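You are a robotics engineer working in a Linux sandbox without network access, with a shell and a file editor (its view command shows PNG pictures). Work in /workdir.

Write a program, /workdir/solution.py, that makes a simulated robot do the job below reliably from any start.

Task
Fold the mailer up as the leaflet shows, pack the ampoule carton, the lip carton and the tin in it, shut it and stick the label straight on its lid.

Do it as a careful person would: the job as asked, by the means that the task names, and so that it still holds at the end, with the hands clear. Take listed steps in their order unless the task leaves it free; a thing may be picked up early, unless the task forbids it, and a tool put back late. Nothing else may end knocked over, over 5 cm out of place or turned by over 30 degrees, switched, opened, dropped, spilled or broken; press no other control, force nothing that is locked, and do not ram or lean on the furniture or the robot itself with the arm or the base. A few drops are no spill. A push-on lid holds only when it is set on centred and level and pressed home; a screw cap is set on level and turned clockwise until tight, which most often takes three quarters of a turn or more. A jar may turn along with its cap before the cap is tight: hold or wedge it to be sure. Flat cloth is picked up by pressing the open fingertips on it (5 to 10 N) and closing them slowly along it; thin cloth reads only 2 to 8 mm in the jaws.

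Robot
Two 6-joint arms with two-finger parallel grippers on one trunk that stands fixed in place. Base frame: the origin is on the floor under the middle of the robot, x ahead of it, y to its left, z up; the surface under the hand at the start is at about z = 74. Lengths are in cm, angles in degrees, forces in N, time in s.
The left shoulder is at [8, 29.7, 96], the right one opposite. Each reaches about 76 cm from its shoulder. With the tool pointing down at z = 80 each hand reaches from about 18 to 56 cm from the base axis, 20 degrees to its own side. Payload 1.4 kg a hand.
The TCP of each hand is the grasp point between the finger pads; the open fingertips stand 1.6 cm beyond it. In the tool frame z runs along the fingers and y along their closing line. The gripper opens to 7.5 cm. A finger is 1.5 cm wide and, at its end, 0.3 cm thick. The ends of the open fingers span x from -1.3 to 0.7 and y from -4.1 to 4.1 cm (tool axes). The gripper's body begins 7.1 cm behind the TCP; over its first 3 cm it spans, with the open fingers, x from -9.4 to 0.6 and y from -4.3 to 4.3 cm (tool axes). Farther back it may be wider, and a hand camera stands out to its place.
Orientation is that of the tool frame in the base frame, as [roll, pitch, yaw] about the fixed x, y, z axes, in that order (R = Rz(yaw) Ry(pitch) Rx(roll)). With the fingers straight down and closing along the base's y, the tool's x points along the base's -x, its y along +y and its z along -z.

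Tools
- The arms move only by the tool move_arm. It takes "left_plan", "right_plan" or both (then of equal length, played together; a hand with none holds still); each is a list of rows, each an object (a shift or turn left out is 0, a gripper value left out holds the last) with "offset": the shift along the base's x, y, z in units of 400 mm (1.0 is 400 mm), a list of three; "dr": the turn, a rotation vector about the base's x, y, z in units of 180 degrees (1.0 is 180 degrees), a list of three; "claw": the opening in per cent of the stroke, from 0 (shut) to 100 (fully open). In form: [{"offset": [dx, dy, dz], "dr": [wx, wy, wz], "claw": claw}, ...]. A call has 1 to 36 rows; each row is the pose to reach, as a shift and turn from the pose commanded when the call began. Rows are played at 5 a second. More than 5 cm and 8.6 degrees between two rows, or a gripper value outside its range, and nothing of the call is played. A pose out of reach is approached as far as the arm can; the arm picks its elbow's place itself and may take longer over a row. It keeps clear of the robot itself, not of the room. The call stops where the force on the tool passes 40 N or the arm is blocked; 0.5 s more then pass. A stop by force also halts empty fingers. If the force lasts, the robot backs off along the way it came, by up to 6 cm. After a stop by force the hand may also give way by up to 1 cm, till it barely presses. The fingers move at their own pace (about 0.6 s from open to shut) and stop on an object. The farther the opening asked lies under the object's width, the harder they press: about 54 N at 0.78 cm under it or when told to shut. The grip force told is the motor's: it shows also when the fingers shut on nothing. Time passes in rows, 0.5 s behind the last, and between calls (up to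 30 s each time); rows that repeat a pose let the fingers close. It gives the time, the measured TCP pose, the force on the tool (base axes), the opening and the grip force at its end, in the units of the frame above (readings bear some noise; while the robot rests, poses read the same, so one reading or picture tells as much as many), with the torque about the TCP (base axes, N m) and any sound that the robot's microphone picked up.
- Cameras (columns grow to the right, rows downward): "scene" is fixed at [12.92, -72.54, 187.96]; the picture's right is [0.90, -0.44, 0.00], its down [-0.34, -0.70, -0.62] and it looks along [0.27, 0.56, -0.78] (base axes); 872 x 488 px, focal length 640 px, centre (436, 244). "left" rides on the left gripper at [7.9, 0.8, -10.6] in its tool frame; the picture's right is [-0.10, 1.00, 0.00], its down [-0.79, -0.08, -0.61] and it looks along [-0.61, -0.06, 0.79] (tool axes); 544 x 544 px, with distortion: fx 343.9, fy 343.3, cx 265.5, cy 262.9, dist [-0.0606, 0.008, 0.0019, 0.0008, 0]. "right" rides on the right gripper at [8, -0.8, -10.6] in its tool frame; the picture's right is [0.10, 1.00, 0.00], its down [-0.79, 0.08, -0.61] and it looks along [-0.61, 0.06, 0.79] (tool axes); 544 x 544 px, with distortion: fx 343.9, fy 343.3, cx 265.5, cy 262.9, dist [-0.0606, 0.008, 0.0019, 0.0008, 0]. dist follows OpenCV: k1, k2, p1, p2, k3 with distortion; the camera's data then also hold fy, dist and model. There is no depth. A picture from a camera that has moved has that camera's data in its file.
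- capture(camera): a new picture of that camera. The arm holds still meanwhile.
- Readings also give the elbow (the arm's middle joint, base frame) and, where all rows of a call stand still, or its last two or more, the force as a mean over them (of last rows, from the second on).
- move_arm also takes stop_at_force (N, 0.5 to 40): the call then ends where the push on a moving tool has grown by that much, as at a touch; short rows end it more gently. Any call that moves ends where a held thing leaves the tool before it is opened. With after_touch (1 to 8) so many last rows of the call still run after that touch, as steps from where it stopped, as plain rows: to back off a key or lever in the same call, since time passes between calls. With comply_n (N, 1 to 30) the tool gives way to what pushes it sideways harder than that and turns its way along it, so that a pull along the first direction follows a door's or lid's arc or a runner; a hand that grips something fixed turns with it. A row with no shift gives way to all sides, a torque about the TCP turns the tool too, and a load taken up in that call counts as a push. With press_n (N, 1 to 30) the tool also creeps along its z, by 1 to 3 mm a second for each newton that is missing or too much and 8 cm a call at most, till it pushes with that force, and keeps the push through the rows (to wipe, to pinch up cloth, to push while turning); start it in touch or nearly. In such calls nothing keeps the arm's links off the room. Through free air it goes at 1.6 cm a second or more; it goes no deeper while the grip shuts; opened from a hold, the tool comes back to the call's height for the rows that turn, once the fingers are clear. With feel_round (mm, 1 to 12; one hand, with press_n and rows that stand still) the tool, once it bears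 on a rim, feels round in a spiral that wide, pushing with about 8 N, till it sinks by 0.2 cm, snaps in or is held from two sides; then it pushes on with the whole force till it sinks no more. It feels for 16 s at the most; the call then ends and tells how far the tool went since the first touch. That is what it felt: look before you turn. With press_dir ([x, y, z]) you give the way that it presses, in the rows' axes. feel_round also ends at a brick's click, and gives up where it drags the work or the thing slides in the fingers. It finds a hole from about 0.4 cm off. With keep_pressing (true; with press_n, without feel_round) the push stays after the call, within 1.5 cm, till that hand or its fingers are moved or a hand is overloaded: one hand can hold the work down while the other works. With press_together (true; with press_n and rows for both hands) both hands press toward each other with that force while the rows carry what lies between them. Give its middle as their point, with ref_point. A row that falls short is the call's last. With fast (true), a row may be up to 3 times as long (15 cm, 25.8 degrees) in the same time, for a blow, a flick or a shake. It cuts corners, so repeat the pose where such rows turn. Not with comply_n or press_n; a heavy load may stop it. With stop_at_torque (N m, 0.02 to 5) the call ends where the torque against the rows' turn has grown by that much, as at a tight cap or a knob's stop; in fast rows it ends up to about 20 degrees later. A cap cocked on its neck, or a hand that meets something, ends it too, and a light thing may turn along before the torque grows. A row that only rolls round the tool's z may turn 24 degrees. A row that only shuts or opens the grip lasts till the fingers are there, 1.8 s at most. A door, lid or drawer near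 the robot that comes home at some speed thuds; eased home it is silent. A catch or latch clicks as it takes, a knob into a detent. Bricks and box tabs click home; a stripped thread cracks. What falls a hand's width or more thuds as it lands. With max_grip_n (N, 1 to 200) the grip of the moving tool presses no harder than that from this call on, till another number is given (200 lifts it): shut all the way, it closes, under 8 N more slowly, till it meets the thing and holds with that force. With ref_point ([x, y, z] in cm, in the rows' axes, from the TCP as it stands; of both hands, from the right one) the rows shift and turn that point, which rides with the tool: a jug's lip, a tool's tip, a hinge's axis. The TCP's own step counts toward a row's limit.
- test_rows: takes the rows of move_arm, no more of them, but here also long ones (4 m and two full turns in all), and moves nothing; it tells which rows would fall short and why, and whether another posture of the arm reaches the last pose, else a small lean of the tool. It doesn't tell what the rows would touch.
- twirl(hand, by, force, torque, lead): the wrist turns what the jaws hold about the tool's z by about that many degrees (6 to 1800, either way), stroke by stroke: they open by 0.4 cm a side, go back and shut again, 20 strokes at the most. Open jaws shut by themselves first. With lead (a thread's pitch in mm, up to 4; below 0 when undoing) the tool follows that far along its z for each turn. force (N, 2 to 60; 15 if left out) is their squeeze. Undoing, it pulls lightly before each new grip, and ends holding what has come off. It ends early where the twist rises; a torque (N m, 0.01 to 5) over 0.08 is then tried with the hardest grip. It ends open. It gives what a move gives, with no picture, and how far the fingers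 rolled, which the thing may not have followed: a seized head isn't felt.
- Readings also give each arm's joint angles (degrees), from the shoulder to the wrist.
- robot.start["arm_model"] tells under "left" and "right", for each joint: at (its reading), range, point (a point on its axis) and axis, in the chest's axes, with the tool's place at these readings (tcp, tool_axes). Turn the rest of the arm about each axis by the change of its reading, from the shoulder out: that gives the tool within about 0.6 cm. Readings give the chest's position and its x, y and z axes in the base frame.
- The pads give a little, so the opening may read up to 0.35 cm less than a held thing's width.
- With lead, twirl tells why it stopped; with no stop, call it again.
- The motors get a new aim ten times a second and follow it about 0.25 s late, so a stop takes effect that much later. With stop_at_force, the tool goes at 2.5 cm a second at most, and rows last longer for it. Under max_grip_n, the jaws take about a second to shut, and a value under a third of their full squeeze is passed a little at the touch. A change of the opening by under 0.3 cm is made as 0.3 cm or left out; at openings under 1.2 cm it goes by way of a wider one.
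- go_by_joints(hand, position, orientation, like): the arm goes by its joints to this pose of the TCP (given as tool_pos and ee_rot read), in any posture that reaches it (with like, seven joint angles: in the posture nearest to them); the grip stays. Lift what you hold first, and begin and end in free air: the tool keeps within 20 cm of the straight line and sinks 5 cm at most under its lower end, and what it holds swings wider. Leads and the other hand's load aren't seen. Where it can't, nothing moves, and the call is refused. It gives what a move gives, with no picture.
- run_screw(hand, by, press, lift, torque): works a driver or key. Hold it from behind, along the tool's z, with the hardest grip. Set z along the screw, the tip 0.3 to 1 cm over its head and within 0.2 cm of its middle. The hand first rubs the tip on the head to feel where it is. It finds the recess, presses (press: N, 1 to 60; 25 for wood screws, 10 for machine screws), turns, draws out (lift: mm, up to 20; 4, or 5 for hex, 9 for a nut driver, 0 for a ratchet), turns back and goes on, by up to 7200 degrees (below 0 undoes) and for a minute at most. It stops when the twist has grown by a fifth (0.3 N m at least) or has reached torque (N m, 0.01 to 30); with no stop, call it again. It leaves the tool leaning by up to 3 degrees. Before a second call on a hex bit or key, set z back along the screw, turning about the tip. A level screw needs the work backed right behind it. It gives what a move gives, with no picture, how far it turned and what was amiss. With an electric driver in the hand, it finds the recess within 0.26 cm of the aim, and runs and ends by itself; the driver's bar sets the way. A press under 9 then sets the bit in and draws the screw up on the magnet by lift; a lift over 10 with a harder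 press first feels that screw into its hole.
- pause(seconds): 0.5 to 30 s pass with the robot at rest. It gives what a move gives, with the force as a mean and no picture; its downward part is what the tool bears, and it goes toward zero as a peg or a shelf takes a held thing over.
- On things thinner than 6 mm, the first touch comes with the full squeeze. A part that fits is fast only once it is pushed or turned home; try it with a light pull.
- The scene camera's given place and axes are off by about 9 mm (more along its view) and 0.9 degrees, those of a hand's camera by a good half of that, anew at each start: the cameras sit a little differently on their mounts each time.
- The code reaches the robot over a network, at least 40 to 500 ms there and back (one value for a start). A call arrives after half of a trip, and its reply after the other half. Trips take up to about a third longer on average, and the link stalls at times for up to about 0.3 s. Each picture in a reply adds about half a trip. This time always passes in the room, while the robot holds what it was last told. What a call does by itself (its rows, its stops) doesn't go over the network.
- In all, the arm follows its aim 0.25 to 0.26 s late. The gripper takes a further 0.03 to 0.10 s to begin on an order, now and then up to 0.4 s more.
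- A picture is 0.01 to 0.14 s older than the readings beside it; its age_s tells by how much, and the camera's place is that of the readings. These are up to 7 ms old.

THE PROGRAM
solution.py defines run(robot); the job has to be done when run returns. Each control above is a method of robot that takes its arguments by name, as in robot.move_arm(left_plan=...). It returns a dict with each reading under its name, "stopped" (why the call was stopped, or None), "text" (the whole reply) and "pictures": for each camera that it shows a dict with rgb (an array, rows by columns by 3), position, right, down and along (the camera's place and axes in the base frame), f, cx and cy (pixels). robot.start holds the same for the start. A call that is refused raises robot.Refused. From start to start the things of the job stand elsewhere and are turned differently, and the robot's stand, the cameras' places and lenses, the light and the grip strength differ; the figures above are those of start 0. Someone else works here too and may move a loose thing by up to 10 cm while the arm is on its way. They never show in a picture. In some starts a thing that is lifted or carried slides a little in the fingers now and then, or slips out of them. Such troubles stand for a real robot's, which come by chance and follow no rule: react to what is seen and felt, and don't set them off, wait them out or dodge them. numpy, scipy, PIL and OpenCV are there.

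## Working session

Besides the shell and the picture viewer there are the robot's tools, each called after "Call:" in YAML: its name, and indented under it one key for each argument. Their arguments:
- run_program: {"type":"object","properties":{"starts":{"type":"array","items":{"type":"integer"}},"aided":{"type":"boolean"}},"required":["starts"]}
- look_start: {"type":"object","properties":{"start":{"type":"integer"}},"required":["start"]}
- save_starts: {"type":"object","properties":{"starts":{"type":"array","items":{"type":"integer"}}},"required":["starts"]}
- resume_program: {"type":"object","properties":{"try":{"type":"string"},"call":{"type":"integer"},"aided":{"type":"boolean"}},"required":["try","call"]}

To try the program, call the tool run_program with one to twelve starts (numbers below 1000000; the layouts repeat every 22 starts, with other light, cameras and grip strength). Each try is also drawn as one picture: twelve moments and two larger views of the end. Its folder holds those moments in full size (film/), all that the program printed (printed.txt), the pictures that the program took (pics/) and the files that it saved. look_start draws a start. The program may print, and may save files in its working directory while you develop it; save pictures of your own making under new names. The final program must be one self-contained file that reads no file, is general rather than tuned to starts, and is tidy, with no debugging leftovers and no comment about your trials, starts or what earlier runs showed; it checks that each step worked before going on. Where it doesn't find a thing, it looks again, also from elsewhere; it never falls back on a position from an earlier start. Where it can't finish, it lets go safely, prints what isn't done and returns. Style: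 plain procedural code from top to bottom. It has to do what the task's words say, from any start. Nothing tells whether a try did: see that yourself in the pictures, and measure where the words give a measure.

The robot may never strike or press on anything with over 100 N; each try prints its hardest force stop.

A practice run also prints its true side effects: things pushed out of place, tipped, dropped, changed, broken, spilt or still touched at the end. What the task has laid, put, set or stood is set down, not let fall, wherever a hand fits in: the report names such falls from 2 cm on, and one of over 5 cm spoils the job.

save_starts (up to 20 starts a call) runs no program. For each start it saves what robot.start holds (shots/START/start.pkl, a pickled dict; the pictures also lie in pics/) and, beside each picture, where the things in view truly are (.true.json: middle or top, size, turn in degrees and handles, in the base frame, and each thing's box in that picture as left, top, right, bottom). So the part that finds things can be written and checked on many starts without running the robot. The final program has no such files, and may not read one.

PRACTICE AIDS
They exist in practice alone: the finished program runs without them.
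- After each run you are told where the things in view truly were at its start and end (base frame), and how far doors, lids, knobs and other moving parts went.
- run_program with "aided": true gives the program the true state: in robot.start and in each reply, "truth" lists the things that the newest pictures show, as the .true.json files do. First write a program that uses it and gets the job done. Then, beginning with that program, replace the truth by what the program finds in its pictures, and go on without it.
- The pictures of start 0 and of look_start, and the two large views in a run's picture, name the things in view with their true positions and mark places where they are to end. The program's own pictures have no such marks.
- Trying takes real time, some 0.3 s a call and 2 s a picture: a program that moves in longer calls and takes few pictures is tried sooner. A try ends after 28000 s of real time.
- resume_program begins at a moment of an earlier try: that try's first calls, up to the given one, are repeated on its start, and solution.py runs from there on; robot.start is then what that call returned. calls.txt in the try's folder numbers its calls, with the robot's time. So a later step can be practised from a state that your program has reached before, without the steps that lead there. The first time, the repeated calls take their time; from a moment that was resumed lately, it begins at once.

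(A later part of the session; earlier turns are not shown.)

Call:
run_program:
  starts: [2,9,11,20,10,15,6,0]
  aided: true

```text
start 2: the program ran to its end; ended at 110 s after 352 calls; force stops 0; side effects: none; picture: runs/070_start2/film.png
truly, at the start (base frame, cm): mailer middle [33.9, -6.2, 74.1], turned -92.0 degrees; ampoule carton middle [49.5, 28.5, 75.2], turned -88.0 degrees; mailer inside top [34.3, -6.2, 74.3], turned -92.0 degrees; lip carton middle [31.5, 28.5, 75.2], turned -88.0 degrees; tin middle [38.8, 28.5, 75.2], turned -90.0 degrees; label middle [41.7, -43.3, 81.5], turned -69.0 degrees; mailer front wall middle [24.9, -5.9, 74.1], turned to 0.0 degrees (shut 90.0, open 0.0); mailer right front ear middle [24.6, -18.4, 74.1], turned to -0.0 degrees (shut 90.0, open 0.0); mailer left inner wall middle [34.7, 15.0, 74.1], turned to 0.0 degrees (shut 90.0, open 0.0); mailer left wall top middle [34.5, 11.3, 74.1], turned to 0.0 degrees (shut 90.0, open 0.0); mailer right outer wall middle [33.4, -19.9, 74.1], turned to -0.0 degrees (shut 90.0, open 0.0); mailer left front ear middle [25.5, 6.6, 74.1], turned to -0.0 degrees (shut 90.0, open 0.0); mailer left outer wall middle [34.4, 7.6, 74.1], turned to -0.0 degrees (shut 90.0, open 0.0); mailer back wall middle [43.0, -6.5, 74.1], turned to -0.0 degrees (shut 90.0, open 0.0); mailer right wall top middle [33.3, -23.6, 74.1], turned to 0.0 degrees (shut 90.0, open 0.0); mailer right back ear middle [42.4, -19.0, 74.1], turned to 0.0 degrees (shut 90.0, open 0.0)
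truly, at the end (base frame, cm): mailer middle [33.9, -6.2, 74.1], turned -92.0 degrees; ampoule carton middle [49.5, 28.5, 75.2], turned -88.0 degrees; mailer inside top [34.3, -6.2, 74.3], turned -92.0 degrees; lip carton middle [31.5, 28.5, 75.2], turned -88.0 degrees; tin middle [38.8, 28.5, 75.2], turned -90.0 degrees; label middle [41.7, -43.3, 81.5], turned -69.0 degrees; mailer left outer wall middle [34.4, 7.6, 74.1], turned to -0.0 degrees (shut 90.0, open 0.0); mailer left wall top middle [34.5, 11.3, 74.1], turned to 0.0 degrees (shut 90.0, open 0.0); mailer left back ear middle [43.3, 6.0, 74.1], turned to 0.0 degrees (shut 90.0, open 0.0); mailer left front ear middle [25.5, 6.6, 74.1], turned to -0.0 degrees (shut 90.0, open 0.0); mailer left inner wall middle [34.7, 15.0, 74.1], turned to 0.0 degrees (shut 90.0, open 0.0); mailer back wall middle [43.0, -6.5, 74.1], turned to -0.0 degrees (shut 90.0, open 0.0); mailer front wall middle [24.9, -5.9, 74.1], turned to 0.0 degrees (shut 90.0, open 0.0); mailer left lid wing middle [52.3, 4.9, 74.1], turned to 0.0 degrees (shut 90.0, open 0.0); mailer lid middle [51.9, -6.8, 74.1], turned to -0.0 degrees (shut 90.0, open 0.0); mailer right inner wall middle [33.2, -27.3, 74.1], turned to 0.0 degrees (shut 90.0, open 0.0)
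truly, parts that move: mailer front wall turns from 90 (shut) to 0 (open) degrees: 0 at the start, 0 to 0 on the way, 0 at the end; mailer right front ear turns from 90 (shut) to 0 (open) degrees: -0 at the start, -0 to -0 on the way, -0 at the end; mailer left inner wall turns from 90 (shut) to 0 (open) degrees: 0 at the start, 0 to 0 on the way, 0 at the end; mailer left wall top turns from 90 (shut) to 0 (open) degrees: 0 at the start, 0 to 0 on the way, 0 at the end; mailer right outer wall turns from 90 (shut) to 0 (open) degrees: -0 at the start, -0 to -0 on the way, -0 at the end; mailer left front ear turns from 90 (shut) to 0 (open) degrees: -0 at the start, -0 to -0 on the way, -0 at the end; mailer left outer wall turns from 90 (shut) to 0 (open) degrees: -0 at the start, -0 to -0 on the way, -0 at the end; mailer back wall turns from 90 (shut) to 0 (open) degrees: -0 at the start, -0 to -0 on the way, -0 at the end

start 9: the program ran to its end; ended at 140 s after 352 calls; force stops 0; side effects: none; picture: runs/070_start9/film.png
truly, at the start (base frame, cm): mailer middle [32.8, 0.9, 74.1], turned -99.0 degrees; ampoule carton middle [49.1, 32.3, 75.2], turned -93.0 degrees; mailer inside top [33.2, 0.8, 74.3], turned -99.0 degrees; lip carton middle [31.2, 33.9, 75.2], turned -93.0 degrees; tin middle [38.4, 33.3, 75.2], turned -95.0 degrees; label middle [42.1, -36.4, 81.5], turned -92.0 degrees; mailer front wall middle [23.9, 2.2, 74.1], turned to 0.0 degrees (shut 90.0, open 0.0); mailer right front ear middle [22.1, -10.1, 74.1], turned to -0.0 degrees (shut 90.0, open 0.0); mailer right outer wall middle [30.7, -12.7, 74.1], turned to -0.0 degrees (shut 90.0, open 0.0); mailer left inner wall middle [36.0, 21.8, 74.1], turned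 to 0.0 degrees (shut 90.0, open 0.0); mailer left wall top middle [35.5, 18.1, 74.1], turned to 0.0 degrees (shut 90.0, open 0.0); mailer left outer wall middle [34.9, 14.4, 74.1], turned to -0.0 degrees (shut 90.0, open 0.0); mailer left front ear middle [25.9, 14.6, 74.1], turned to -0.0 degrees (shut 90.0, open 0.0); mailer back wall middle [41.7, -0.5, 74.1], turned to -0.0 degrees (shut 90.0, open 0.0); mailer right wall top middle [30.1, -16.4, 74.1], turned to 0.0 degrees (shut 90.0, open 0.0); mailer right back ear middle [39.7, -12.9, 74.1], turned to 0.0 degrees (shut 90.0, open 0.0)
truly, at the end (base frame, cm): mailer middle [32.8, 0.9, 74.1], turned -99.0 degrees; ampoule carton middle [49.1, 32.3, 75.2], turned -93.0 degrees; mailer inside top [33.2, 0.8, 74.3], turned -99.0 degrees; lip carton middle [31.2, 33.9, 75.2], turned -93.0 degrees; tin middle [38.4, 33.3, 75.2], turned -95.0 degrees; label middle [42.1, -36.4, 81.5], turned -92.0 degrees; mailer left back ear middle [43.5, 11.8, 74.1], turned to 0.0 degrees (shut 90.0, open 0.0); mailer left outer wall middle [34.9, 14.4, 74.1], turned to -0.0 degrees (shut 90.0, open 0.0); mailer back wall middle [41.7, -0.5, 74.1], turned to -0.0 degrees (shut 90.0, open 0.0); mailer left lid wing middle [52.3, 9.7, 74.1], turned to 0.0 degrees (shut 90.0, open 0.0); mailer left wall top middle [35.5, 18.1, 74.1], turned to 0.0 degrees (shut 90.0, open 0.0); mailer lid middle [50.5, -1.9, 74.1], turned to -0.0 degrees (shut 90.0, open 0.0); mailer left inner wall middle [36.0, 21.8, 74.1], turned to 0.0 degrees (shut 90.0, open 0.0); mailer left front ear middle [25.9, 14.6, 74.1], turned to -0.0 degrees (shut 90.0, open 0.0); mailer front wall middle [23.9, 2.2, 74.1], turned to 0.0 degrees (shut 90.0,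 open 0.0); mailer tuck flap middle [58.9, -3.2, 74.1], turned to -0.0 degrees (shut 90.0, open 0.0)
truly, parts that move: mailer front wall turns from 90 (shut) to 0 (open) degrees: 0 at the start, 0 to 0 on the way, 0 at the end; mailer right front ear turns from 90 (shut) to 0 (open) degrees: -0 at the start, -0 to -0 on the way, -0 at the end; mailer right outer wall turns from 90 (shut) to 0 (open) degrees: -0 at the start, -0 to -0 on the way, -0 at the end; mailer left inner wall turns from 90 (shut) to 0 (open) degrees: 0 at the start, 0 to 0 on the way, 0 at the end; mailer left wall top turns from 90 (shut) to 0 (open) degrees: 0 at the start, 0 to 0 on the way, 0 at the end; mailer left outer wall turns from 90 (shut) to 0 (open) degrees: -0 at the start, -0 to -0 on the way, -0 at the end; mailer left front ear turns from 90 (shut) to 0 (open) degrees: -0 at the start, -0 to -0 on the way, -0 at the end; mailer back wall turns from 90 (shut) to 0 (open) degrees: -0 at the start, -0 to -0 on the way, -0 at the end

start 11: the program ran to its end; ended at 91 s after 51 calls; force stops 0; side effects: none; picture: runs/070_start11/film.png
truly, at the start (base frame, cm): mailer middle [47.5, 4.0, 74.1], turned 141.0 degrees; ampoule carton middle [37.2, 31.7, 75.2], turned 149.0 degrees; mailer inside top [47.3, 3.7, 74.3], turned 141.0 degrees; lip carton middle [46.8, 46.8, 75.2], turned 149.0 degrees; tin middle [42.9, 40.7, 75.2], turned 147.0 degrees; label middle [47.3, -34.1, 81.5], turned -83.0 degrees; mailer right inner wall middle [31.0, 17.3, 74.1], turned to 0.0 degrees (shut 90.0, open 0.0); mailer right wall top middle [33.9, 15.0, 74.1], turned to 0.0 degrees (shut 90.0, open 0.0); label feeder middle [51.5, -33.5, 77.7], turned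 -83.0 degrees; mailer right outer wall middle [36.8, 12.6, 74.1], turned to -0.0 degrees (shut 90.0, open 0.0); mailer right front ear middle [43.3, 18.8, 74.1], turned to -0.0 degrees (shut 90.0, open 0.0); goods tray middle [41.2, 38.0, 74.6], turned 147.0 degrees; mailer tuck flap middle [31.0, -16.6, 74.1], turned to -0.0 degrees (shut 90.0, open 0.0); mailer right back ear middle [32.2, 4.9, 74.1], turned to 0.0 degrees (shut 90.0, open 0.0); mailer left lid wing middle [45.5, -17.3, 74.1], turned to 0.0 degrees (shut 90.0, open 0.0); mailer lid middle [36.3, -10.0, 74.1], turned to -0.0 degrees (shut 90.0, open 0.0)
truly, at the end (base frame, cm): mailer middle [38.6, 1.7, 74.2], turned -130.0 degrees; ampoule carton middle [37.2, 31.7, 75.2], turned 149.0 degrees; mailer inside top [38.9, 1.4, 74.3], turned -130.0 degrees; lip carton middle [46.8, 46.8, 75.2], turned 149.0 degrees; tin middle [42.9, 40.7, 75.2], turned 147.0 degrees; label middle [47.3, -34.1, 81.5], turned -83.0 degrees; mailer right inner wall middle [25.0, -14.5, 74.2], turned to -0.0 degrees (shut 90.0, open 0.0); mailer right wall top middle [27.4, -11.7, 74.2], turned to 0.0 degrees (shut 90.0, open 0.0); mailer left front ear middle [39.8, 17.0, 74.2], turned to 0.0 degrees (shut 90.0, open 0.0); mailer left wall top middle [49.8, 15.1, 74.2], turned to 0.1 degrees (shut 90.0, open 0.0); mailer right outer wall middle [29.8, -8.9, 74.2], turned to 0.0 degrees (shut 90.0, open 0.0); mailer left outer wall middle [47.4, 12.3, 74.2], turned to -0.0 degrees (shut 90.0, open 0.0); mailer left inner wall middle [52.2, 18.0, 74.2], turned to 0.0 degrees (shut 90.0, open 0.0); mailer right back ear middle [37.4, -13.6, 74.2], turned to 0.1 degrees (shut 90.0, open 0.0); mailer right front ear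 middle [23.7, -2.2, 74.2], turned to 0.6 degrees (shut 90.0, open 0.0); mailer right lid wing middle [44.9, -18.8, 74.2], turned to 0.2 degrees (shut 90.0, open 0.0)
truly, parts that move: mailer right inner wall turns from 90 (shut) to 0 (open) degrees: 0 at the start, 0 to 0 on the way, -0 at the end; mailer right wall top turns from 90 (shut) to 0 (open) degrees: 0 at the start, 0 to 0.3 on the way, 0 at the end; mailer right outer wall turns from 90 (shut) to 0 (open) degrees: -0 at the start, -0 to -0 on the way, 0 at the end; mailer right front ear turns from 90 (shut) to 0 (open) degrees: -0 at the start, -0 to 0.6 on the way, 0.6 at the end; mailer tuck flap turns from 90 (shut) to 0 (open) degrees: -0 at the start, -0 to -0 on the way, -0 at the end; mailer right back ear turns from 90 (shut) to 0 (open) degrees: 0 at the start, 0 to 0.1 on the way, 0.1 at the end; mailer left lid wing turns from 90 (shut) to 0 (open) degrees: 0 at the start, 0 to 0 on the way, 0 at the end; mailer lid turns from 90 (shut) to 0 (open) degrees: -0 at the start, -0 to -0 on the way, 0 at the end

start 20: the program ran to its end; ended at 170 s after 93 calls; force stops 1, the hardest at 40 N; side effects: none; picture: runs/070_start20/film.png
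truly, at the start (base frame, cm): mailer middle [47.5, 1.1, 74.1], turned 9.0 degrees; ampoule carton middle [54.5, 43.5, 75.2], turned -88.0 degrees; mailer inside top [47.5, 1.5, 74.3], turned 9.0 degrees; lip carton middle [36.5, 43.5, 75.2], turned -88.0 degrees; tin middle [43.8, 43.5, 75.2], turned -90.0 degrees; label middle [45.9, -29.1, 81.5], turned -95.0 degrees; mailer left inner wall middle [26.6, -2.2, 74.1], turned to 0.0 degrees (shut 90.0, open 0.0); mailer left wall top middle [30.3, -1.6, 74.1], turned to 0.0 degrees (shut 90.0, open 0.0); mailer left outer wall middle [34.0, -1.1, 74.1], turned to -0.0 degrees (shut 90.0, open 0.0); mailer left front ear middle [36.6, -9.7, 74.1], turned to -0.0 degrees (shut 90.0, open 0.0); mailer left back ear middle [33.8, 7.9, 74.1], turned to 0.0 degrees (shut 90.0, open 0.0); mailer left lid wing middle [33.1, 17.0, 74.1], turned to 0.0 degrees (shut 90.0, open 0.0); mailer front wall middle [49.0, -7.8, 74.1], turned to 0.0 degrees (shut 90.0, open 0.0); mailer back wall middle [46.1, 10.1, 74.1], turned to -0.0 degrees (shut 90.0, open 0.0); mailer lid middle [44.7, 18.8, 74.1], turned to -0.0 degrees (shut 90.0, open 0.0); goods tray middle [47.0, 43.5, 74.6], turned -90.0 degrees
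truly, at the end (base frame, cm): mailer middle [37.8, 4.0, 74.2], turned -79.0 degrees; ampoule carton middle [54.5, 43.5, 75.2], turned -88.0 degrees; mailer inside top [38.2, 4.0, 74.3], turned -79.0 degrees; lip carton middle [36.5, 43.5, 75.2], turned -88.0 degrees; tin middle [43.8, 43.5, 75.2], turned -90.0 degrees; label middle [45.9, -29.1, 81.5], turned -95.0 degrees; mailer right front ear middle [31.4, -10.0, 74.2], turned to 0.1 degrees (shut 90.0, open 0.0); mailer left back ear middle [44.3, 17.9, 74.2], turned to 0.0 degrees (shut 90.0, open 0.0); mailer left lid wing middle [53.3, 18.8, 74.2], turned to 0.0 degrees (shut 90.0, open 0.0); mailer right wall top middle [41.0, -13.2, 74.2], turned to 0.0 degrees (shut 90.0, open 0.0); mailer right outer wall middle [40.4, -9.6, 74.2], turned to 0.0 degrees (shut 90.0, open 0.0); mailer right inner wall middle [41.7, -16.8, 74.2], turned to 0.0 degrees (shut 90.0, open 0.0); mailer left wall top middle [34.6, 21.1, 74.2], turned to 0.1 degrees (shut 90.0, open 0.0); mailer left outer wall middle [35.3, 17.5, 74.2], turned to 0.0 degrees (shut 90.0, open 0.0); mailer left inner wall middle [33.9, 24.8, 74.2], turned to 0.1 degrees (shut 90.0, open 0.0); mailer back wall middle [46.7, 5.6, 74.2], turned to -0.0 degrees (shut 90.0, open 0.0)
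truly, parts that move: mailer left inner wall turns from 90 (shut) to 0 (open) degrees: 0 at the start, 0 to 0.1 on the way, 0.1 at the end; mailer left wall top turns from 90 (shut) to 0 (open) degrees: 0 at the start, -0.1 to 0.1 on the way, 0.1 at the end; mailer left outer wall turns from 90 (shut) to 0 (open) degrees: -0 at the start, -0 to -0 on the way, 0 at the end; mailer left front ear turns from 90 (shut) to 0 (open) degrees: -0 at the start, -0 to -0 on the way, 0 at the end; mailer left back ear turns from 90 (shut) to 0 (open) degrees: 0 at the start, 0 to 0 on the way, 0 at the end; mailer left lid wing turns from 90 (shut) to 0 (open) degrees: 0 at the start, 0 to 0 on the way, 0 at the end; mailer front wall turns from 90 (shut) to 0 (open) degrees: 0 at the start, 0 to 0 on the way, 0 at the end; mailer back wall turns from 90 (shut) to 0 (open) degrees: -0 at the start, -0 to -0 on the way, -0 at the end

start 10: the program ran to its end; ended at 81 s after 58 calls; force stops 0; side effects: none; picture: runs/070_start10/film.png
truly, at the start (base frame, cm): mailer middle [41.5, 10.0, 74.1], turned 138.0 degrees; ampoule carton middle [49.7, 43.6, 75.2], turned -85.0 degrees; mailer inside top [41.2, 9.7, 74.3], turned 138.0 degrees; lip carton middle [31.7, 42.7, 75.2], turned -85.0 degrees; tin middle [39.0, 43.0, 75.2], turned -87.0 degrees; label middle [41.8, -27.6, 81.5], turned -81.0 degrees; label feeder middle [46.1, -27.0, 77.7], turned -81.0 degrees; mailer right front ear middle [38.3, 25.0, 74.1], turned to -0.0 degrees (shut 90.0, open 0.0); mailer right inner wall middle [25.9, 24.3, 74.1], turned to 0.0 degrees (shut 90.0, open 0.0); mailer right wall top middle [28.6, 21.8, 74.1], turned to 0.0 degrees (shut 90.0,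 open 0.0); mailer right outer wall middle [31.3, 19.3, 74.1], turned to -0.0 degrees (shut 90.0, open 0.0); goods tray middle [42.2, 43.2, 74.6], turned -87.0 degrees; mailer right back ear middle [26.2, 11.9, 74.1], turned to 0.0 degrees (shut 90.0, open 0.0); mailer front wall middle [47.6, 16.7, 74.1], turned to 0.0 degrees (shut 90.0, open 0.0); mailer left lid wing middle [38.0, -11.1, 74.1], turned to 0.0 degrees (shut 90.0, open 0.0); mailer tuck flap middle [23.6, -9.5, 74.1], turned to -0.0 degrees (shut 90.0, open 0.0)
truly, at the end (base frame, cm): mailer middle [32.9, 8.3, 74.2], turned 174.0 degrees; ampoule carton middle [49.7, 43.6, 75.2], turned -85.0 degrees; mailer inside top [32.8, 7.9, 74.3], turned 174.0 degrees; lip carton middle [31.7, 42.7, 75.2], turned -85.0 degrees; tin middle [39.0, 43.0, 75.2], turned -87.0 degrees; label middle [41.8, -27.6, 81.5], turned -81.0 degrees; mailer left front ear middle [46.2, 15.9, 74.2], turned to 0.8 degrees (shut 90.0, open 0.0); mailer left wall top middle [50.3, 6.5, 74.2], turned to 0.0 degrees (shut 90.0, open 0.0); mailer left outer wall middle [46.6, 6.9, 74.2], turned to 0.0 degrees (shut 90.0, open 0.0); mailer right lid wing middle [19.4, -8.3, 74.2], turned to 0.0 degrees (shut 90.0, open 0.0); mailer left inner wall middle [53.9, 6.1, 74.2], turned to 0.0 degrees (shut 90.0, open 0.0); mailer tuck flap middle [30.2, -18.0, 74.2], turned to 0.0 degrees (shut 90.0, open 0.0); mailer lid middle [31.0, -9.5, 74.2], turned to 0.0 degrees (shut 90.0, open 0.0); mailer front wall middle [33.8, 17.3, 74.2], turned to 0.0 degrees (shut 90.0, open 0.0); mailer right back ear middle [19.5, 0.8, 74.2], turned to 0.0 degrees (shut 90.0, open 0.0); mailer left back ear middle [44.4, -1.8, 74.2], turned to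 0.0 degrees (shut 90.0, open 0.0)
truly, parts that move: mailer right front ear turns from 90 (shut) to 0 (open) degrees: -0 at the start, -0 to 0.3 on the way, 0.3 at the end; mailer right inner wall turns from 90 (shut) to 0 (open) degrees: 0 at the start, 0 to 0 on the way, 0 at the end; mailer right wall top turns from 90 (shut) to 0 (open) degrees: 0 at the start, 0 to 0 on the way, 0 at the end; mailer right outer wall turns from 90 (shut) to 0 (open) degrees: -0 at the start, -0 to -0 on the way, 0 at the end; mailer right back ear turns from 90 (shut) to 0 (open) degrees: 0 at the start, 0 to 0 on the way, 0 at the end; mailer front wall turns from 90 (shut) to 0 (open) degrees: 0 at the start, 0 to 0 on the way, 0 at the end; mailer left lid wing turns from 90 (shut) to 0 (open) degrees: 0 at the start, 0 to 0 on the way, 0 at the end; mailer tuck flap turns from 90 (shut) to 0 (open) degrees: -0 at the start, -0 to -0 on the way, 0 at the end

start 15: the program ran to its end; ended at 131 s after 93 calls; force stops 0; side effects: none; picture: runs/070_start15/film.png
truly, at the start (base frame, cm): mailer middle [39.1, -0.8, 74.1], turned -144.0 degrees; ampoule carton middle [49.5, 33.5, 75.2], turned -88.0 degrees; mailer inside top [39.3, -1.1, 74.3], turned -144.0 degrees; lip carton middle [31.5, 33.5, 75.2], turned -88.0 degrees; tin middle [38.8, 33.5, 75.2], turned -90.0 degrees; label middle [41.0, -38.1, 81.5], turned -79.0 degrees; label feeder middle [45.2, -37.3, 77.7], turned -79.0 degrees; goods tray middle [42.0, 33.5, 74.6], turned -90.0 degrees; mailer right lid wing middle [40.2, -22.2, 74.1], turned to 0.0 degrees (shut 90.0, open 0.0); mailer left front ear middle [43.9, 13.8, 74.1], turned to -0.0 degrees (shut 90.0, open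 0.0); mailer front wall middle [33.7, 6.5, 74.1], turned to 0.0 degrees (shut 90.0, open 0.0); mailer right back ear middle [34.2, -15.4, 74.1], turned to 0.0 degrees (shut 90.0, open 0.0); mailer right inner wall middle [22.0, -13.3, 74.1], turned to 0.0 degrees (shut 90.0, open 0.0); mailer left outer wall middle [50.2, 7.3, 74.1], turned to -0.0 degrees (shut 90.0, open 0.0); mailer right front ear middle [23.7, -1.0, 74.1], turned to -0.0 degrees (shut 90.0, open 0.0); mailer right wall top middle [24.9, -11.1, 74.1], turned to 0.0 degrees (shut 90.0, open 0.0)
truly, at the end (base frame, cm): mailer middle [40.0, -1.9, 74.2], turned -101.0 degrees; ampoule carton middle [49.5, 33.5, 75.2], turned -88.0 degrees; mailer inside top [40.3, -2.0, 74.3], turned -101.0 degrees; lip carton middle [31.5, 33.5, 75.2], turned -88.0 degrees; tin middle [38.8, 33.5, 75.2], turned -90.0 degrees; mailer right back ear middle [46.3, -15.9, 74.2], turned to 0.1 degrees (shut 90.0, open 0.0); mailer left front ear middle [33.6, 12.1, 74.2], turned to 0.0 degrees (shut 90.0, open 0.0); mailer right outer wall middle [37.3, -15.4, 74.2], turned to -0.0 degrees (shut 90.0, open 0.0); mailer right wall top middle [36.6, -19.1, 74.2], turned to 0.0 degrees (shut 90.0, open 0.0); mailer right lid wing middle [55.3, -16.8, 74.2], turned to 0.1 degrees (shut 90.0, open 0.0); mailer right inner wall middle [35.9, -22.7, 74.2], turned to 0.0 degrees (shut 90.0, open 0.0); mailer left wall top middle [43.3, 15.3, 74.2], turned to 0.0 degrees (shut 90.0, open 0.0); mailer left outer wall middle [42.6, 11.6, 74.2], turned to -0.0 degrees (shut 90.0, open 0.0); mailer left inner wall middle [44.0, 18.9, 74.2], turned to 0.0 degrees (shut 90.0, open 0.0); mailer back wall middle [48.9, -3.6, 74.2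], turned to 0.0 degrees (shut 90.0, open 0.0); mailer front wall middle [31.1, -0.2, 74.2], turned to -0.0 degrees (shut 90.0, open 0.0)
truly, parts that move: mailer right lid wing turns from 90 (shut) to 0 (open) degrees: 0 at the start, 0 to 0.1 on the way, 0.1 at the end; mailer left front ear turns from 90 (shut) to 0 (open) degrees: -0 at the start, -0 to -0 on the way, 0 at the end; mailer front wall turns from 90 (shut) to 0 (open) degrees: 0 at the start, 0 to 0 on the way, -0 at the end; mailer right back ear turns from 90 (shut) to 0 (open) degrees: 0 at the start, 0 to 0.2 on the way, 0.1 at the end; mailer right inner wall turns from 90 (shut) to 0 (open) degrees: 0 at the start, 0 to 0 on the way, 0 at the end; mailer left outer wall turns from 90 (shut) to 0 (open) degrees: -0 at the start, -0 to -0 on the way, -0 at the end; mailer right front ear turns from 90 (shut) to 0 (open) degrees: -0 at the start, -0 to -0 on the way, -0 at the end; mailer right wall top turns from 90 (shut) to 0 (open) degrees: 0 at the start, 0 to 0 on the way, 0 at the end

start 6: the program ran to its end; ended at 157 s after 105 calls; force stops 1, the hardest at 40 N; side effects: none; picture: runs/070_start6/film.png
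truly, at the start (base frame, cm): mailer middle [49.0, -19.3, 74.1], turned -46.0 degrees; ampoule carton middle [66.1, 18.6, 75.2], turned -81.0 degrees; mailer inside top [49.3, -19.0, 74.3], turned -46.0 degrees; lip carton middle [48.3, 16.4, 75.2], turned -81.0 degrees; tin middle [55.5, 17.3, 75.2], turned -83.0 degrees; label middle [56.7, -49.5, 81.5], turned -88.0 degrees; mailer left front ear middle [33.9, -16.4, 74.1], turned to -0.0 degrees (shut 90.0, open 0.0); mailer left wall top middle [36.9, -6.7, 74.1], turned to -0.0 degrees (shut 90.0, open 0.0); mailer left outer wall middle [39.5, -9.4, 74.1], turned to -0.0 degrees (shut 90.0, open 0.0); mailer left inner wall middle [34.4, -4.0, 74.1], turned to 0.0 degrees (shut 90.0, open 0.0); mailer front wall middle [42.5, -25.5, 74.1], turned to 0.0 degrees (shut 90.0, open 0.0); mailer left back ear middle [46.8, -4.1, 74.1], turned to 0.0 degrees (shut 90.0, open 0.0); mailer back wall middle [55.6, -13.0, 74.1], turned to -0.0 degrees (shut 90.0, open 0.0); mailer right front ear middle [51.2, -34.5, 74.1], turned to -0.0 degrees (shut 90.0, open 0.0); mailer left lid wing middle [53.9, 1.6, 74.1], turned to 0.0 degrees (shut 90.0, open 0.0); mailer right outer wall middle [58.5, -29.2, 74.1], turned to -0.0 degrees (shut 90.0, open 0.0)
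truly, at the end (base frame, cm): mailer middle [49.9, -18.4, 74.2], turned -76.0 degrees; ampoule carton middle [66.1, 18.6, 75.2], turned -81.0 degrees; mailer inside top [50.3, -18.3, 74.3], turned -76.0 degrees; lip carton middle [48.3, 16.4, 75.2], turned -81.0 degrees; tin middle [55.5, 17.3, 75.2], turned -83.0 degrees; label middle [56.7, -49.5, 81.5], turned -88.0 degrees; mailer left back ear middle [55.5, -4.1, 74.2], turned to 0.3 degrees (shut 90.0, open 0.0); mailer right front ear middle [44.2, -32.7, 74.2], turned to 0.0 degrees (shut 90.0, open 0.0); mailer left outer wall middle [46.5, -5.1, 74.2], turned to 0.0 degrees (shut 90.0, open 0.0); mailer left wall top middle [45.6, -1.4, 74.2], turned to 0.0 degrees (shut 90.0, open 0.0); mailer left lid wing middle [64.4, -2.7, 74.2], turned to 0.0 degrees (shut 90.0, open 0.0); mailer left inner wall middle [44.8, 2.1, 74.2], turned to 0.0 degrees (shut 90.0, open 0.0); mailer right outer wall middle [53.2, -31.7, 74.2], turned to 0.0 degrees (shut 90.0, open 0.0); mailer right wall top middle [54.1, -35.4, 74.2], turned to 0.0 degrees (shut 90.0, open 0.0); mailer back wall middle [58.7, -16.2, 74.2], turned to -0.0 degrees (shut 90.0, open 0.0); mailer right inner wall middle [55.0, -38.9, 74.2], turned to 0.0 degrees (shut 90.0, open 0.0)
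truly, parts that move: mailer left front ear turns from 90 (shut) to 0 (open) degrees: -0 at the start, -0 to -0 on the way, 0 at the end; mailer left wall top turns from 90 (shut) to 0 (open) degrees: -0 at the start, -0 to -0 on the way, 0 at the end; mailer left outer wall turns from 90 (shut) to 0 (open) degrees: -0 at the start, -0 to -0 on the way, 0 at the end; mailer left inner wall turns from 90 (shut) to 0 (open) degrees: 0 at the start, 0 to 0 on the way, 0 at the end; mailer front wall turns from 90 (shut) to 0 (open) degrees: 0 at the start, 0 to 0 on the way, -0 at the end; mailer left back ear turns from 90 (shut) to 0 (open) degrees: 0 at the start, 0 to 0.3 on the way, 0.3 at the end; mailer back wall turns from 90 (shut) to 0 (open) degrees: -0 at the start, -0 to -0 on the way, -0 at the end; mailer right front ear turns from 90 (shut) to 0 (open) degrees: -0 at the start, -0 to 0.1 on the way, 0 at the end

start 0: the program ran to its end; ended at 122 s after 93 calls; force stops 0; side effects: none; picture: runs/070_start0/film.png
truly, at the start (base frame, cm): mailer middle [41.0, 0.2, 74.1], turned -74.0 degrees; ampoule carton middle [59.5, 38.5, 75.2], turned -88.0 degrees; mailer inside top [41.4, 0.3, 74.3], turned -74.0 degrees; lip carton middle [41.5, 38.5, 75.2], turned -88.0 degrees; tin middle [48.8, 38.5, 75.2], turned -90.0 degrees; label middle [50.7, -33.2, 81.5], turned -111.0 degrees; mailer left inner wall middle [35.1, 20.5, 74.1], turned to 0.0 degrees (shut 90.0, open 0.0); mailer left wall top middle [36.1, 17.0, 74.1], turned to 0.0 degrees (shut 90.0, open 0.0); mailer left outer wall middle [37.2, 13.4, 74.1], turned to -0.0 degrees (shut 90.0, open 0.0); mailer left front ear middle [29.0, 9.7, 74.1], turned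 to -0.0 degrees (shut 90.0, open 0.0); mailer left back ear middle [46.1, 14.6, 74.1], turned to 0.0 degrees (shut 90.0, open 0.0); label feeder middle [54.7, -34.8, 77.7], turned -111.0 degrees; mailer right inner wall middle [46.9, -20.2, 74.1], turned to 0.0 degrees (shut 90.0, open 0.0); mailer right front ear middle [35.9, -14.3, 74.1], turned to -0.0 degrees (shut 90.0, open 0.0); goods tray middle [52.0, 38.5, 74.6], turned -90.0 degrees; mailer right wall top middle [45.8, -16.6, 74.1], turned to 0.0 degrees (shut 90.0, open 0.0)
truly, at the end (base frame, cm): mailer middle [41.4, 0.5, 74.2], turned -77.0 degrees; ampoule carton middle [59.5, 38.5, 75.2], turned -88.0 degrees; mailer inside top [41.8, 0.5, 74.3], turned -77.0 degrees; lip carton middle [41.5, 38.5, 75.2], turned -88.0 degrees; tin middle [48.8, 38.5, 75.2], turned -90.0 degrees; label middle [50.7, -33.2, 81.5], turned -111.0 degrees; mailer right front ear middle [35.5, -13.7, 74.2], turned to 0.0 degrees (shut 90.0, open 0.0); mailer left back ear middle [47.3, 14.6, 74.2], turned to 0.0 degrees (shut 90.0, open 0.0); mailer left lid wing middle [56.2, 15.9, 74.2], turned to 0.0 degrees (shut 90.0, open 0.0); mailer right wall top middle [45.3, -16.6, 74.2], turned to 0.0 degrees (shut 90.0, open 0.0); mailer right outer wall middle [44.5, -12.9, 74.2], turned to 0.0 degrees (shut 90.0, open 0.0); mailer right inner wall middle [46.1, -20.2, 74.2], turned to 0.0 degrees (shut 90.0, open 0.0); mailer left outer wall middle [38.3, 13.9, 74.2], turned to -0.0 degrees (shut 90.0, open 0.0); mailer left wall top middle [37.5, 17.5, 74.2], turned to 0.0 degrees (shut 90.0, open 0.0); mailer left inner wall middle [36.6, 21.1, 74.2], turned to 0.0 degrees (shut 90.0, open 0.0); mailer back wall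 middle [50.2, 2.5, 74.2], turned to 0.0 degrees (shut 90.0, open 0.0)
truly, parts that move: mailer left inner wall turns from 90 (shut) to 0 (open) degrees: 0 at the start, 0 to 0 on the way, 0 at the end; mailer left wall top turns from 90 (shut) to 0 (open) degrees: 0 at the start, 0 to 0 on the way, 0 at the end; mailer left outer wall turns from 90 (shut) to 0 (open) degrees: -0 at the start, -0 to -0 on the way, -0 at the end; mailer left front ear turns from 90 (shut) to 0 (open) degrees: -0 at the start, -0 to -0 on the way, 0 at the end; mailer left back ear turns from 90 (shut) to 0 (open) degrees: 0 at the start, 0 to 0 on the way, 0 at the end; mailer right inner wall turns from 90 (shut) to 0 (open) degrees: 0 at the start, 0 to 0 on the way, 0 at the end; mailer right front ear turns from 90 (shut) to 0 (open) degrees: -0 at the start, -0 to -0 on the way, 0 at the end; mailer right wall top turns from 90 (shut) to 0 (open) degrees: 0 at the start, 0 to 0 on the way, 0 at the end
```

```bash
cd /workdir; for s in 0 15; do cat runs/070_start$s/log.txt | grep -v " cap " | cut -c1-170 | sed -n '7,50p'; echo; done; for s in 10 11 20 6; do echo == $s; grep -E "TEXT|FAILED|choose|BAD" runs/070_start$s/log.txt | cut -c1-220; done
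```

```text
edge 28.0 goal [ 43.8   0.  -90. ]
   fit l ok sh 0.72 st 0.01 n661 cam 0.1 0.2 M 41.4 -0.0 -74 (d 0.4 -0.2 -0.1)
   fit r ok sh 0.71 st 0.01 n660 cam 0.0 0.1 M 41.1 -0.2 -75 (d 0.1 -0.4 -0.6)
#17 drag l tip 17.2 7.4 1.3 err 0.3 -0.1 -0.3 F 0 -3 3 g0.0 | 41.0,0.2,-74 t0 
#17 drag r tip 17.0 -7.7 1.5 err 0.1 -0.2 -0.1 F 0 2 2 g0.0 | 41.0,0.2,-74 t0 
#18 drag l tip 14.2 13.6 0.5 err 0.4 -0.7 -0.1 F 1 -2 -1 g0.0 | 41.0,0.2,-74 t0 
#18 drag r tip 15.1 -8.8 0.8 err 0.3 0.2 0.2 F 1 1 -3 g0.0 | 41.0,0.2,-74 t0 
#19 drag l tip 16.9 7.3 9.5 err 0.0 -0.1 -0.1 F 1 -7 -3 g0.0 | 41.0,0.2,-74 t0 
#19 drag r tip 17.1 -7.2 9.8 err 0.2 0.3 0.1 F 0 -1 -3 g0.0 | 41.0,0.2,-74 t0 
   fit r ok sh 0.73 st 0.00 n696 cam 0.0 0.1 M 41.0 -0.0 -74 (d 0.0 -0.2 -0.4)
   fit l ok sh 0.85 st 0.00 n381 cam 0.1 0.2 M 41.2 -0.0 -74 (d 0.2 -0.2 -0.4)
   fit l ok sh 0.73 st 0.01 n640 cam 0.0 0.1 M 41.1 -0.2 -75 (d 0.1 -0.4 -0.5)
   fit r ok sh 0.71 st 0.01 n639 cam 0.0 0.0 M 41.2 -0.2 -74 (d 0.2 -0.4 -0.5)
#26 drag l tip 16.8 7.0 1.5 err -0.1 -0.5 -0.1 F 2 -1 2 g0.0 | 41.0,0.2,-74 t0 
#26 drag r tip 17.2 -7.5 1.5 err 0.3 -0.0 -0.2 F -1 -1 3 g0.0 | 41.0,0.2,-74 t0 
#27 drag l tip 14.0 13.9 0.8 err 0.2 -0.4 0.2 F -4 8 -2 g0.0 | 41.0,0.3,-74 t0 
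#27 drag r tip 15.1 -9.1 0.6 err 0.3 0.0 0.0 F -0 -0 -4 g0.0 | 41.0,0.3,-74 t0 
#28 drag l tip 17.0 7.4 9.6 err 0.1 -0.1 -0.0 F -0 -3 -3 g0.0 | 41.0,0.3,-74 t0 
#28 drag r tip 17.1 -7.2 9.7 err 0.2 0.2 0.1 F 0 1 -4 g0.0 | 41.0,0.3,-74 t0 
   fit r ok sh 0.78 st 0.00 n604 cam 0.0 0.1 M 41.1 0.2 -75 (d 0.1 -0.1 -0.7)
   fit l ok sh 0.86 st 0.00 n397 cam 0.0 0.1 M 41.2 0.1 -75 (d 0.2 -0.2 -0.7)
   fit l ok sh 0.73 st 0.01 n625 cam 0.0 0.1 M 41.2 0.1 -75 (d 0.2 -0.2 -0.7)
   fit r ok sh 0.71 st 0.01 n665 cam 0.0 0.0 M 41.2 -0.1 -75 (d 0.2 -0.4 -0.8)
#35 drag l tip 17.0 7.4 1.6 err 0.1 -0.1 -0.1 F -0 1 3 g0.0 | 41.0,0.3,-74 t0 
#35 drag r tip 16.9 -7.7 1.5 err -0.0 -0.2 -0.2 F -1 0 3 g0.0 | 41.0,0.3,-74 t0 
#36 drag l tip 14.2 13.3 0.7 err 0.4 -0.8 0.1 F 1 -4 -1 g0.0 | 41.2,0.5,-76 t0 
#36 drag r tip 15.0 -8.9 0.8 err -0.0 0.2 0.2 F -1 2 -4 g0.0 | 41.2,0.5,-76 t0 
#37 drag l tip 17.0 7.3 9.6 err 0.1 -0.2 -0.1 F -0 -2 -3 g0.0 | 41.2,0.5,-76 t0 
#37 drag r tip 17.0 -7.2 9.8 err 0.1 0.2 0.1 F 1 -3 -4 g0.0 | 41.2,0.5,-76 t0 
   fit r ok sh 0.78 st 0.01 n607 cam 0.0 0.1 M 41.5 0.2 -77 (d 0.3 -0.3 -1.1)
   fit l ok sh 0.84 st 0.00 n376 cam 0.1 0.0 M 41.5 0.3 -77 (d 0.3 -0.2 -0.9)
   fit l ok sh 0.73 st 0.01 n608 cam 0.0 0.1 M 41.5 0.3 -77 (d 0.3 -0.2 -0.9)
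   fit r ok sh 0.70 st 0.01 n667 cam 0.0 0.0 M 41.5 0.1 -77 (d 0.3 -0.4 -1.0)
#44 drag l tip 17.0 7.2 1.5 err 0.1 -0.2 -0.1 F -0 1 2 g0.0 | 41.2,0.5,-76 t0 
#44 drag r tip 16.9 -7.5 1.4 err -0.0 -0.0 -0.3 F -0 2 3 g0.0 | 41.2,0.5,-76 t0 
#45 drag l tip 14.4 12.9 0.8 err 0.2 -0.4 0.1 F -4 9 -2 g0.0 | 41.4,0.5,-77 t0 
#45 drag r tip 15.6 -8.5 0.7 err 0.2 0.3 0.1 F 0 1 -3 g0.0 | 41.4,0.5,-77 t0 
#46 drag l tip 17.1 7.4 9.6 err 0.2 -0.1 -0.1 F -1 3 -3 g0.0 | 41.4,0.5,-77 t0 
#46 drag r tip 17.1 -7.5 9.8 err 0.2 -0.1 0.1 F 1 -0 -3 g0.0 | 41.4,0.5,-77 t0 
   fit r ok sh 0.76 st 0.01 n682 cam 0.0 0.1 M 41.5 0.3 -77 (d 0.1 -0.2 -0.4)
   fit l ok sh 0.83 st 0.00 n368 cam 0.0 0.0 M 41.6 0.3 -78 (d 0.2 -0.2 -0.5)
   fit l ok sh 0.72 st 0.01 n626 cam 0.0 0.1 M 41.6 0.2 -78 (d 0.2 -0.3 -0.6)
   fit r ok sh 0.71 st 0.01 n702 cam 0.0 0.0 M 41.6 0.1 -78 (d 0.2 -0.4 -0.7)
#53 drag l tip 17.1 7.1 1.6 err 0.2 -0.3 -0.1 F -1 2 2 g0.0 | 41.4,0.5,-77 t0 

edge 17.0 goal [ 37.3  -2.  -90. ]
   fit l ok sh 0.66 st 0.02 n821 cam 0.1 0.1 M 38.0 -1.3 -144 (d -1.1 -0.5 0.0)
   fit r ok sh 0.68 st 0.02 n696 cam 0.0 0.2 M 37.7 -1.3 -145 (d -1.4 -0.5 -0.5)
#17 drag l tip 16.9 -7.6 1.5 err 0.0 -0.2 -0.2 F -2 -2 3 g0.0 | 39.1,-0.8,-144 t0 
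#17 drag r tip 17.0 7.4 1.5 err 0.1 -0.1 -0.2 F -1 -1 2 g0.0 | 39.1,-0.8,-144 t0 
#18 drag l tip 10.9 -14.1 0.6 err -0.0 -0.1 -0.0 F -3 -1 -1 g0.0 | 39.2,-2.0,-129 t0 
#18 drag r tip 12.6 14.1 0.6 err 0.3 -0.6 0.0 F -2 -0 -4 g0.0 | 39.2,-2.0,-129 t0 
#19 drag l tip 16.9 -7.5 9.7 err 0.0 -0.1 0.0 F -1 -0 -3 g0.0 | 39.2,-2.0,-129 t0 
#19 drag r tip 16.8 7.3 9.7 err -0.1 -0.2 0.1 F -1 -0 -3 g0.0 | 39.2,-2.0,-129 t0 
   fit r ok sh 0.60 st 0.02 n747 cam 0.0 0.1 M 37.8 -2.8 -130 (d -1.4 -0.8 -0.7)
   fit l ok sh 0.80 st 0.01 n524 cam 0.1 0.1 M 37.9 -2.6 -129 (d -1.3 -0.6 -0.5)
   fit l ok sh 0.68 st 0.01 n753 cam 0.1 0.0 M 37.9 -2.7 -129 (d -1.3 -0.7 -0.4)
   fit r ok sh 0.66 st 0.01 n929 cam 0.0 0.0 M 37.8 -2.5 -130 (d -1.4 -0.5 -0.7)
#26 drag l tip 16.9 -7.5 1.4 err -0.0 -0.1 -0.2 F 0 1 2 g0.0 | 39.2,-2.0,-129 t0 
#26 drag r tip 17.1 7.3 1.4 err 0.2 -0.2 -0.2 F -1 0 2 g0.0 | 39.2,-2.0,-129 t0 
#27 drag l tip 8.5 -16.9 0.6 err 0.2 0.3 0.1 F -0 -1 -1 g0.0 | 41.0,-0.6,-115 t0 
#27 drag r tip 10.4 13.8 0.3 err 2.2 -2.0 -0.3 F 1 0 -0 g0.0 | 41.0,-0.6,-115 t0 
#28 drag l tip 17.1 -7.4 9.6 err 0.2 0.0 0.0 F 0 -2 -4 g0.0 | 41.1,-0.4,-114 t0 
#28 drag r tip 16.8 7.4 9.6 err -0.1 -0.1 -0.0 F -1 4 -2 g0.0 | 41.1,-0.4,-114 t0 
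   fit r ok sh 0.73 st 0.01 n639 cam 0.1 0.1 M 39.9 -0.8 245 (d -1.2 -0.4 -0.8)
   fit l ok sh 0.65 st 0.00 n570 cam 0.1 0.1 M 39.8 -0.8 -114 (d -1.3 -0.4 -0.5)
   fit l ok sh 0.67 st 0.01 n690 cam 0.0 0.1 M 39.7 -0.9 -115 (d -1.4 -0.5 -0.6)
   fit r ok sh 0.69 st 0.01 n829 cam 0.0 0.0 M 39.7 -0.6 -114 (d -1.4 -0.2 -0.4)
#35 drag l tip 16.9 -7.5 1.4 err -0.0 -0.1 -0.1 F -0 0 2 g0.0 | 41.1,-0.4,-114 t0 
#35 drag r tip 16.9 7.2 1.5 err -0.0 -0.2 -0.2 F 1 1 2 g0.0 | 41.1,-0.4,-114 t0 
#36 drag l tip 10.3 -15.0 0.6 err 0.3 0.4 0.1 F -2 2 -3 g0.0 | 40.0,-1.8,-101 t0 
#36 drag r tip 14.9 11.2 0.5 err 0.3 -0.9 -0.1 F -2 2 -4 g0.0 | 40.0,-1.8,-101 t0 
#37 drag l tip 17.0 -7.2 9.5 err 0.1 0.2 -0.0 F -0 1 -2 g0.0 | 40.0,-1.8,-101 t0 
#37 drag r tip 16.7 7.4 9.5 err -0.2 -0.1 -0.1 F -1 -1 -3 g0.0 | 40.0,-1.8,-101 t0 
   fit r ok sh 0.72 st 0.01 n666 cam 0.1 0.0 M 38.9 -2.3 -102 (d -1.1 -0.5 -0.8)
   fit l ok sh 0.67 st 0.00 n563 cam 0.1 0.2 M 38.7 -2.4 -102 (d -1.3 -0.6 -0.7)
   fit l ok sh 0.63 st 0.01 n713 cam 0.0 0.0 M 38.7 -2.3 -102 (d -1.3 -0.5 -0.5)
   fit r ok sh 0.71 st 0.01 n614 cam 0.0 0.0 M 38.8 -2.3 -102 (d -1.2 -0.5 -0.6)
#44 drag l tip 16.9 -7.5 1.3 err 0.0 -0.1 -0.2 F -0 -2 2 g0.0 | 40.0,-1.8,-101 t0 
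#44 drag r tip 16.7 7.2 1.6 err -0.2 -0.2 -0.1 F -1 4 1 g0.0 | 40.0,-1.8,-101 t0 
#45 drag l tip 15.2 -11.8 0.6 err 0.1 0.4 0.1 F -1 2 -3 g0.0 | 40.0,-1.9,-101 t0 
#45 drag r tip 15.5 8.9 0.8 err 0.4 -0.3 0.1 F -1 2 -1 g0.0 | 40.0,-1.9,-101 t0 
#46 drag l tip 17.1 -7.3 9.6 err 0.2 0.2 0.0 F 0 -0 -3 g0.0 | 40.0,-1.9,-101 t0 
#46 drag r tip 17.3 7.4 9.5 err 0.4 -0.0 -0.1 F 0 -3 -3 g0.0 | 40.0,-1.9,-101 t0 
   fit r ok sh 0.72 st 0.01 n656 cam 0.0 0.1 M 38.7 -2.2 -101 (d -1.3 -0.3 -0.4)
   fit l ok sh 0.69 st 0.00 n592 cam 0.1 0.2 M 38.7 -2.3 -101 (d -1.3 -0.4 -0.4)
   fit l ok sh 0.65 st 0.01 n741 cam 0.0 0.0 M 38.7 -2.3 -101 (d -1.3 -0.4 -0.4)
   fit r ok sh 0.71 st 0.01 n614 cam 0.0 0.0 M 38.8 -2.4 -101 (d -1.2 -0.5 -0.4)
#53 drag l tip 17.0 -7.6 1.4 err 0.1 -0.2 -0.1 F -1 -0 3 g0.0 | 40.0,-1.9,-101 t0 

== 10
  choose drag l {'lean': 0, 'forward': -10, 'yaw': 70} cost 38.0 margin 17 q3 119 strain 3 room -0.7 (0.3s) cloud 5.7 ball 26 row 4/19 at [ 24. -16.   1.] table 7.1 beam -0.7
  choose drag r {'lean': 0, 'forward': -10, 'yaw': 70} cost 36.3 margin 19 q3 109 strain 5 room -0.6 (0.5s) cloud -0.6 ball 50 row 18/19 at [-11.  30.   6.] table 7.1 beam -0.2 arm 21.5
   TEXT  ["right hand out of reach, approached as far as the arm can: row 3 (row 3: the arm would meet the robot's body; short by 0.7 cm and 2.0 degrees)"] [2.6, -0.4, 8.3] [-0.6, -4.5, 16.1]
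  choose drag r {'lean': 0, 'forward': -10, 'yaw': 70} cost 62.0 margin 19 q3 108 strain 6 room -1.4 (0.5s) cloud -0.7 ball 22 row 14/19 at [-8. 35.  8.] table 7.1 beam -0.6 arm 21.9
   TEXT  ["right hand out of reach, approached as far as the arm can: row 3 (row 3: the arm would meet the robot's body; short by 0.6 cm and 2.0 degrees)"] [6.1, -2.3, 6.6] [0.3, -3.0, 14.1]
  choose drag r {'lean': 0, 'forward': -10, 'yaw': 70} cost 89.4 margin 19 q3 83 strain 5 room -2.2 (0.6s) cloud -0.7 ball 26 row 13/23 at [-10.  32.   8.] table 7.1 beam -0.6 arm 18.6
   TEXT  ["right hand out of reach, approached as far as the arm can: row 1 (row 1: the arm would meet the robot's body; short by 0.5 cm and 0.0 degrees)"] [-1.1, 0.4, 1.7] [0.4, 0.2, 2.5]
  choose drag r {'lean': 0, 'forward': -10, 'yaw': 70} cost 115.8 margin 19 q3 83 strain 5 room -3.0 (0.5s) cloud -0.7 ball 26 row 13/23 at [-10.  32.   8.] table 7.1 beam -0.6 arm 18.5
   TEXT  ["right hand out of reach, approached as far as the arm can: row 4 (row 4: the arm would meet the robot's body; short by 2.1 cm and 0.0 degrees)"] [-0.4, -0.6, 2.3] [-0.4, -0.1, 2.9]
FAILED a hand was stopped on its way
== 11
   TEXT stopped in row 26 (right hand): the arm was blocked (hand on something outs [] [-0.8, 1.5, 1.1] [4.1, 1.9, -0.8]
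   fit r BAD sh 0.00 st 0.41 n306 cam 0.0 0.0 M 38.2 2.1 -129 (d -0.4 0.4 1.3)
   TEXT stopped in row 9 (right hand): the arm was blocked; the commanded pose is n [] [-0.5, -0.5, 0.5] [-3.9, -1.9, -0.8]
FAILED a hand was stopped on its way
== 20
   fit l BAD sh 0.33 st 0.36 n963 cam 0.2 0.2 M 44.3 -0.0 -7 (d -0.1 -0.1 0.3)
   TEXT stopped in row 4 (right hand): the force on the tool passed its limit at 40 [] [-0.6, 0.5, 1.2] [0.5, 0.3, 0.4]
FAILED the blank could not be laid straight
== 6
   fit l BAD sh 0.06 st 0.49 n623 cam 0.1 0.1 M 84.5 -17.8 73 (d 34.1 2.0 131.8)
   fit l BAD sh 0.13 st 0.15 n576 cam 0.0 0.0 M 45.4 -15.6 -92 (d -4.1 3.0 -22.9)
   fit r BAD sh 0.25 st 0.14 n499 cam 0.0 0.1 M 52.6 -23.0 291 (d 3.1 -4.4 0.3)
   fit l BAD sh 0.09 st 0.20 n705 cam 0.0 0.0 M 46.2 -15.9 -93 (d -3.2 2.4 -22.3)
   fit l BAD sh 0.07 st 0.22 n734 cam 0.0 0.0 M 46.4 -15.9 -94 (d -3.1 2.4 -21.1)
   fit l BAD sh 0.12 st 0.14 n666 cam 0.0 0.0 M 47.4 -16.5 -90 (d -2.2 1.7 -14.6)
   fit l BAD sh 0.14 st 0.12 n789 cam 0.0 0.0 M 49.1 -17.4 -82 (d -0.5 0.8 -7.2)
   TEXT stopped in row 8 (left hand): the force on the tool passed its limit at 40  [] [1.0, -0.9, 0.6] [-5.0, 1.6, 0.5]
FAILED the blank could not be laid straight
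```

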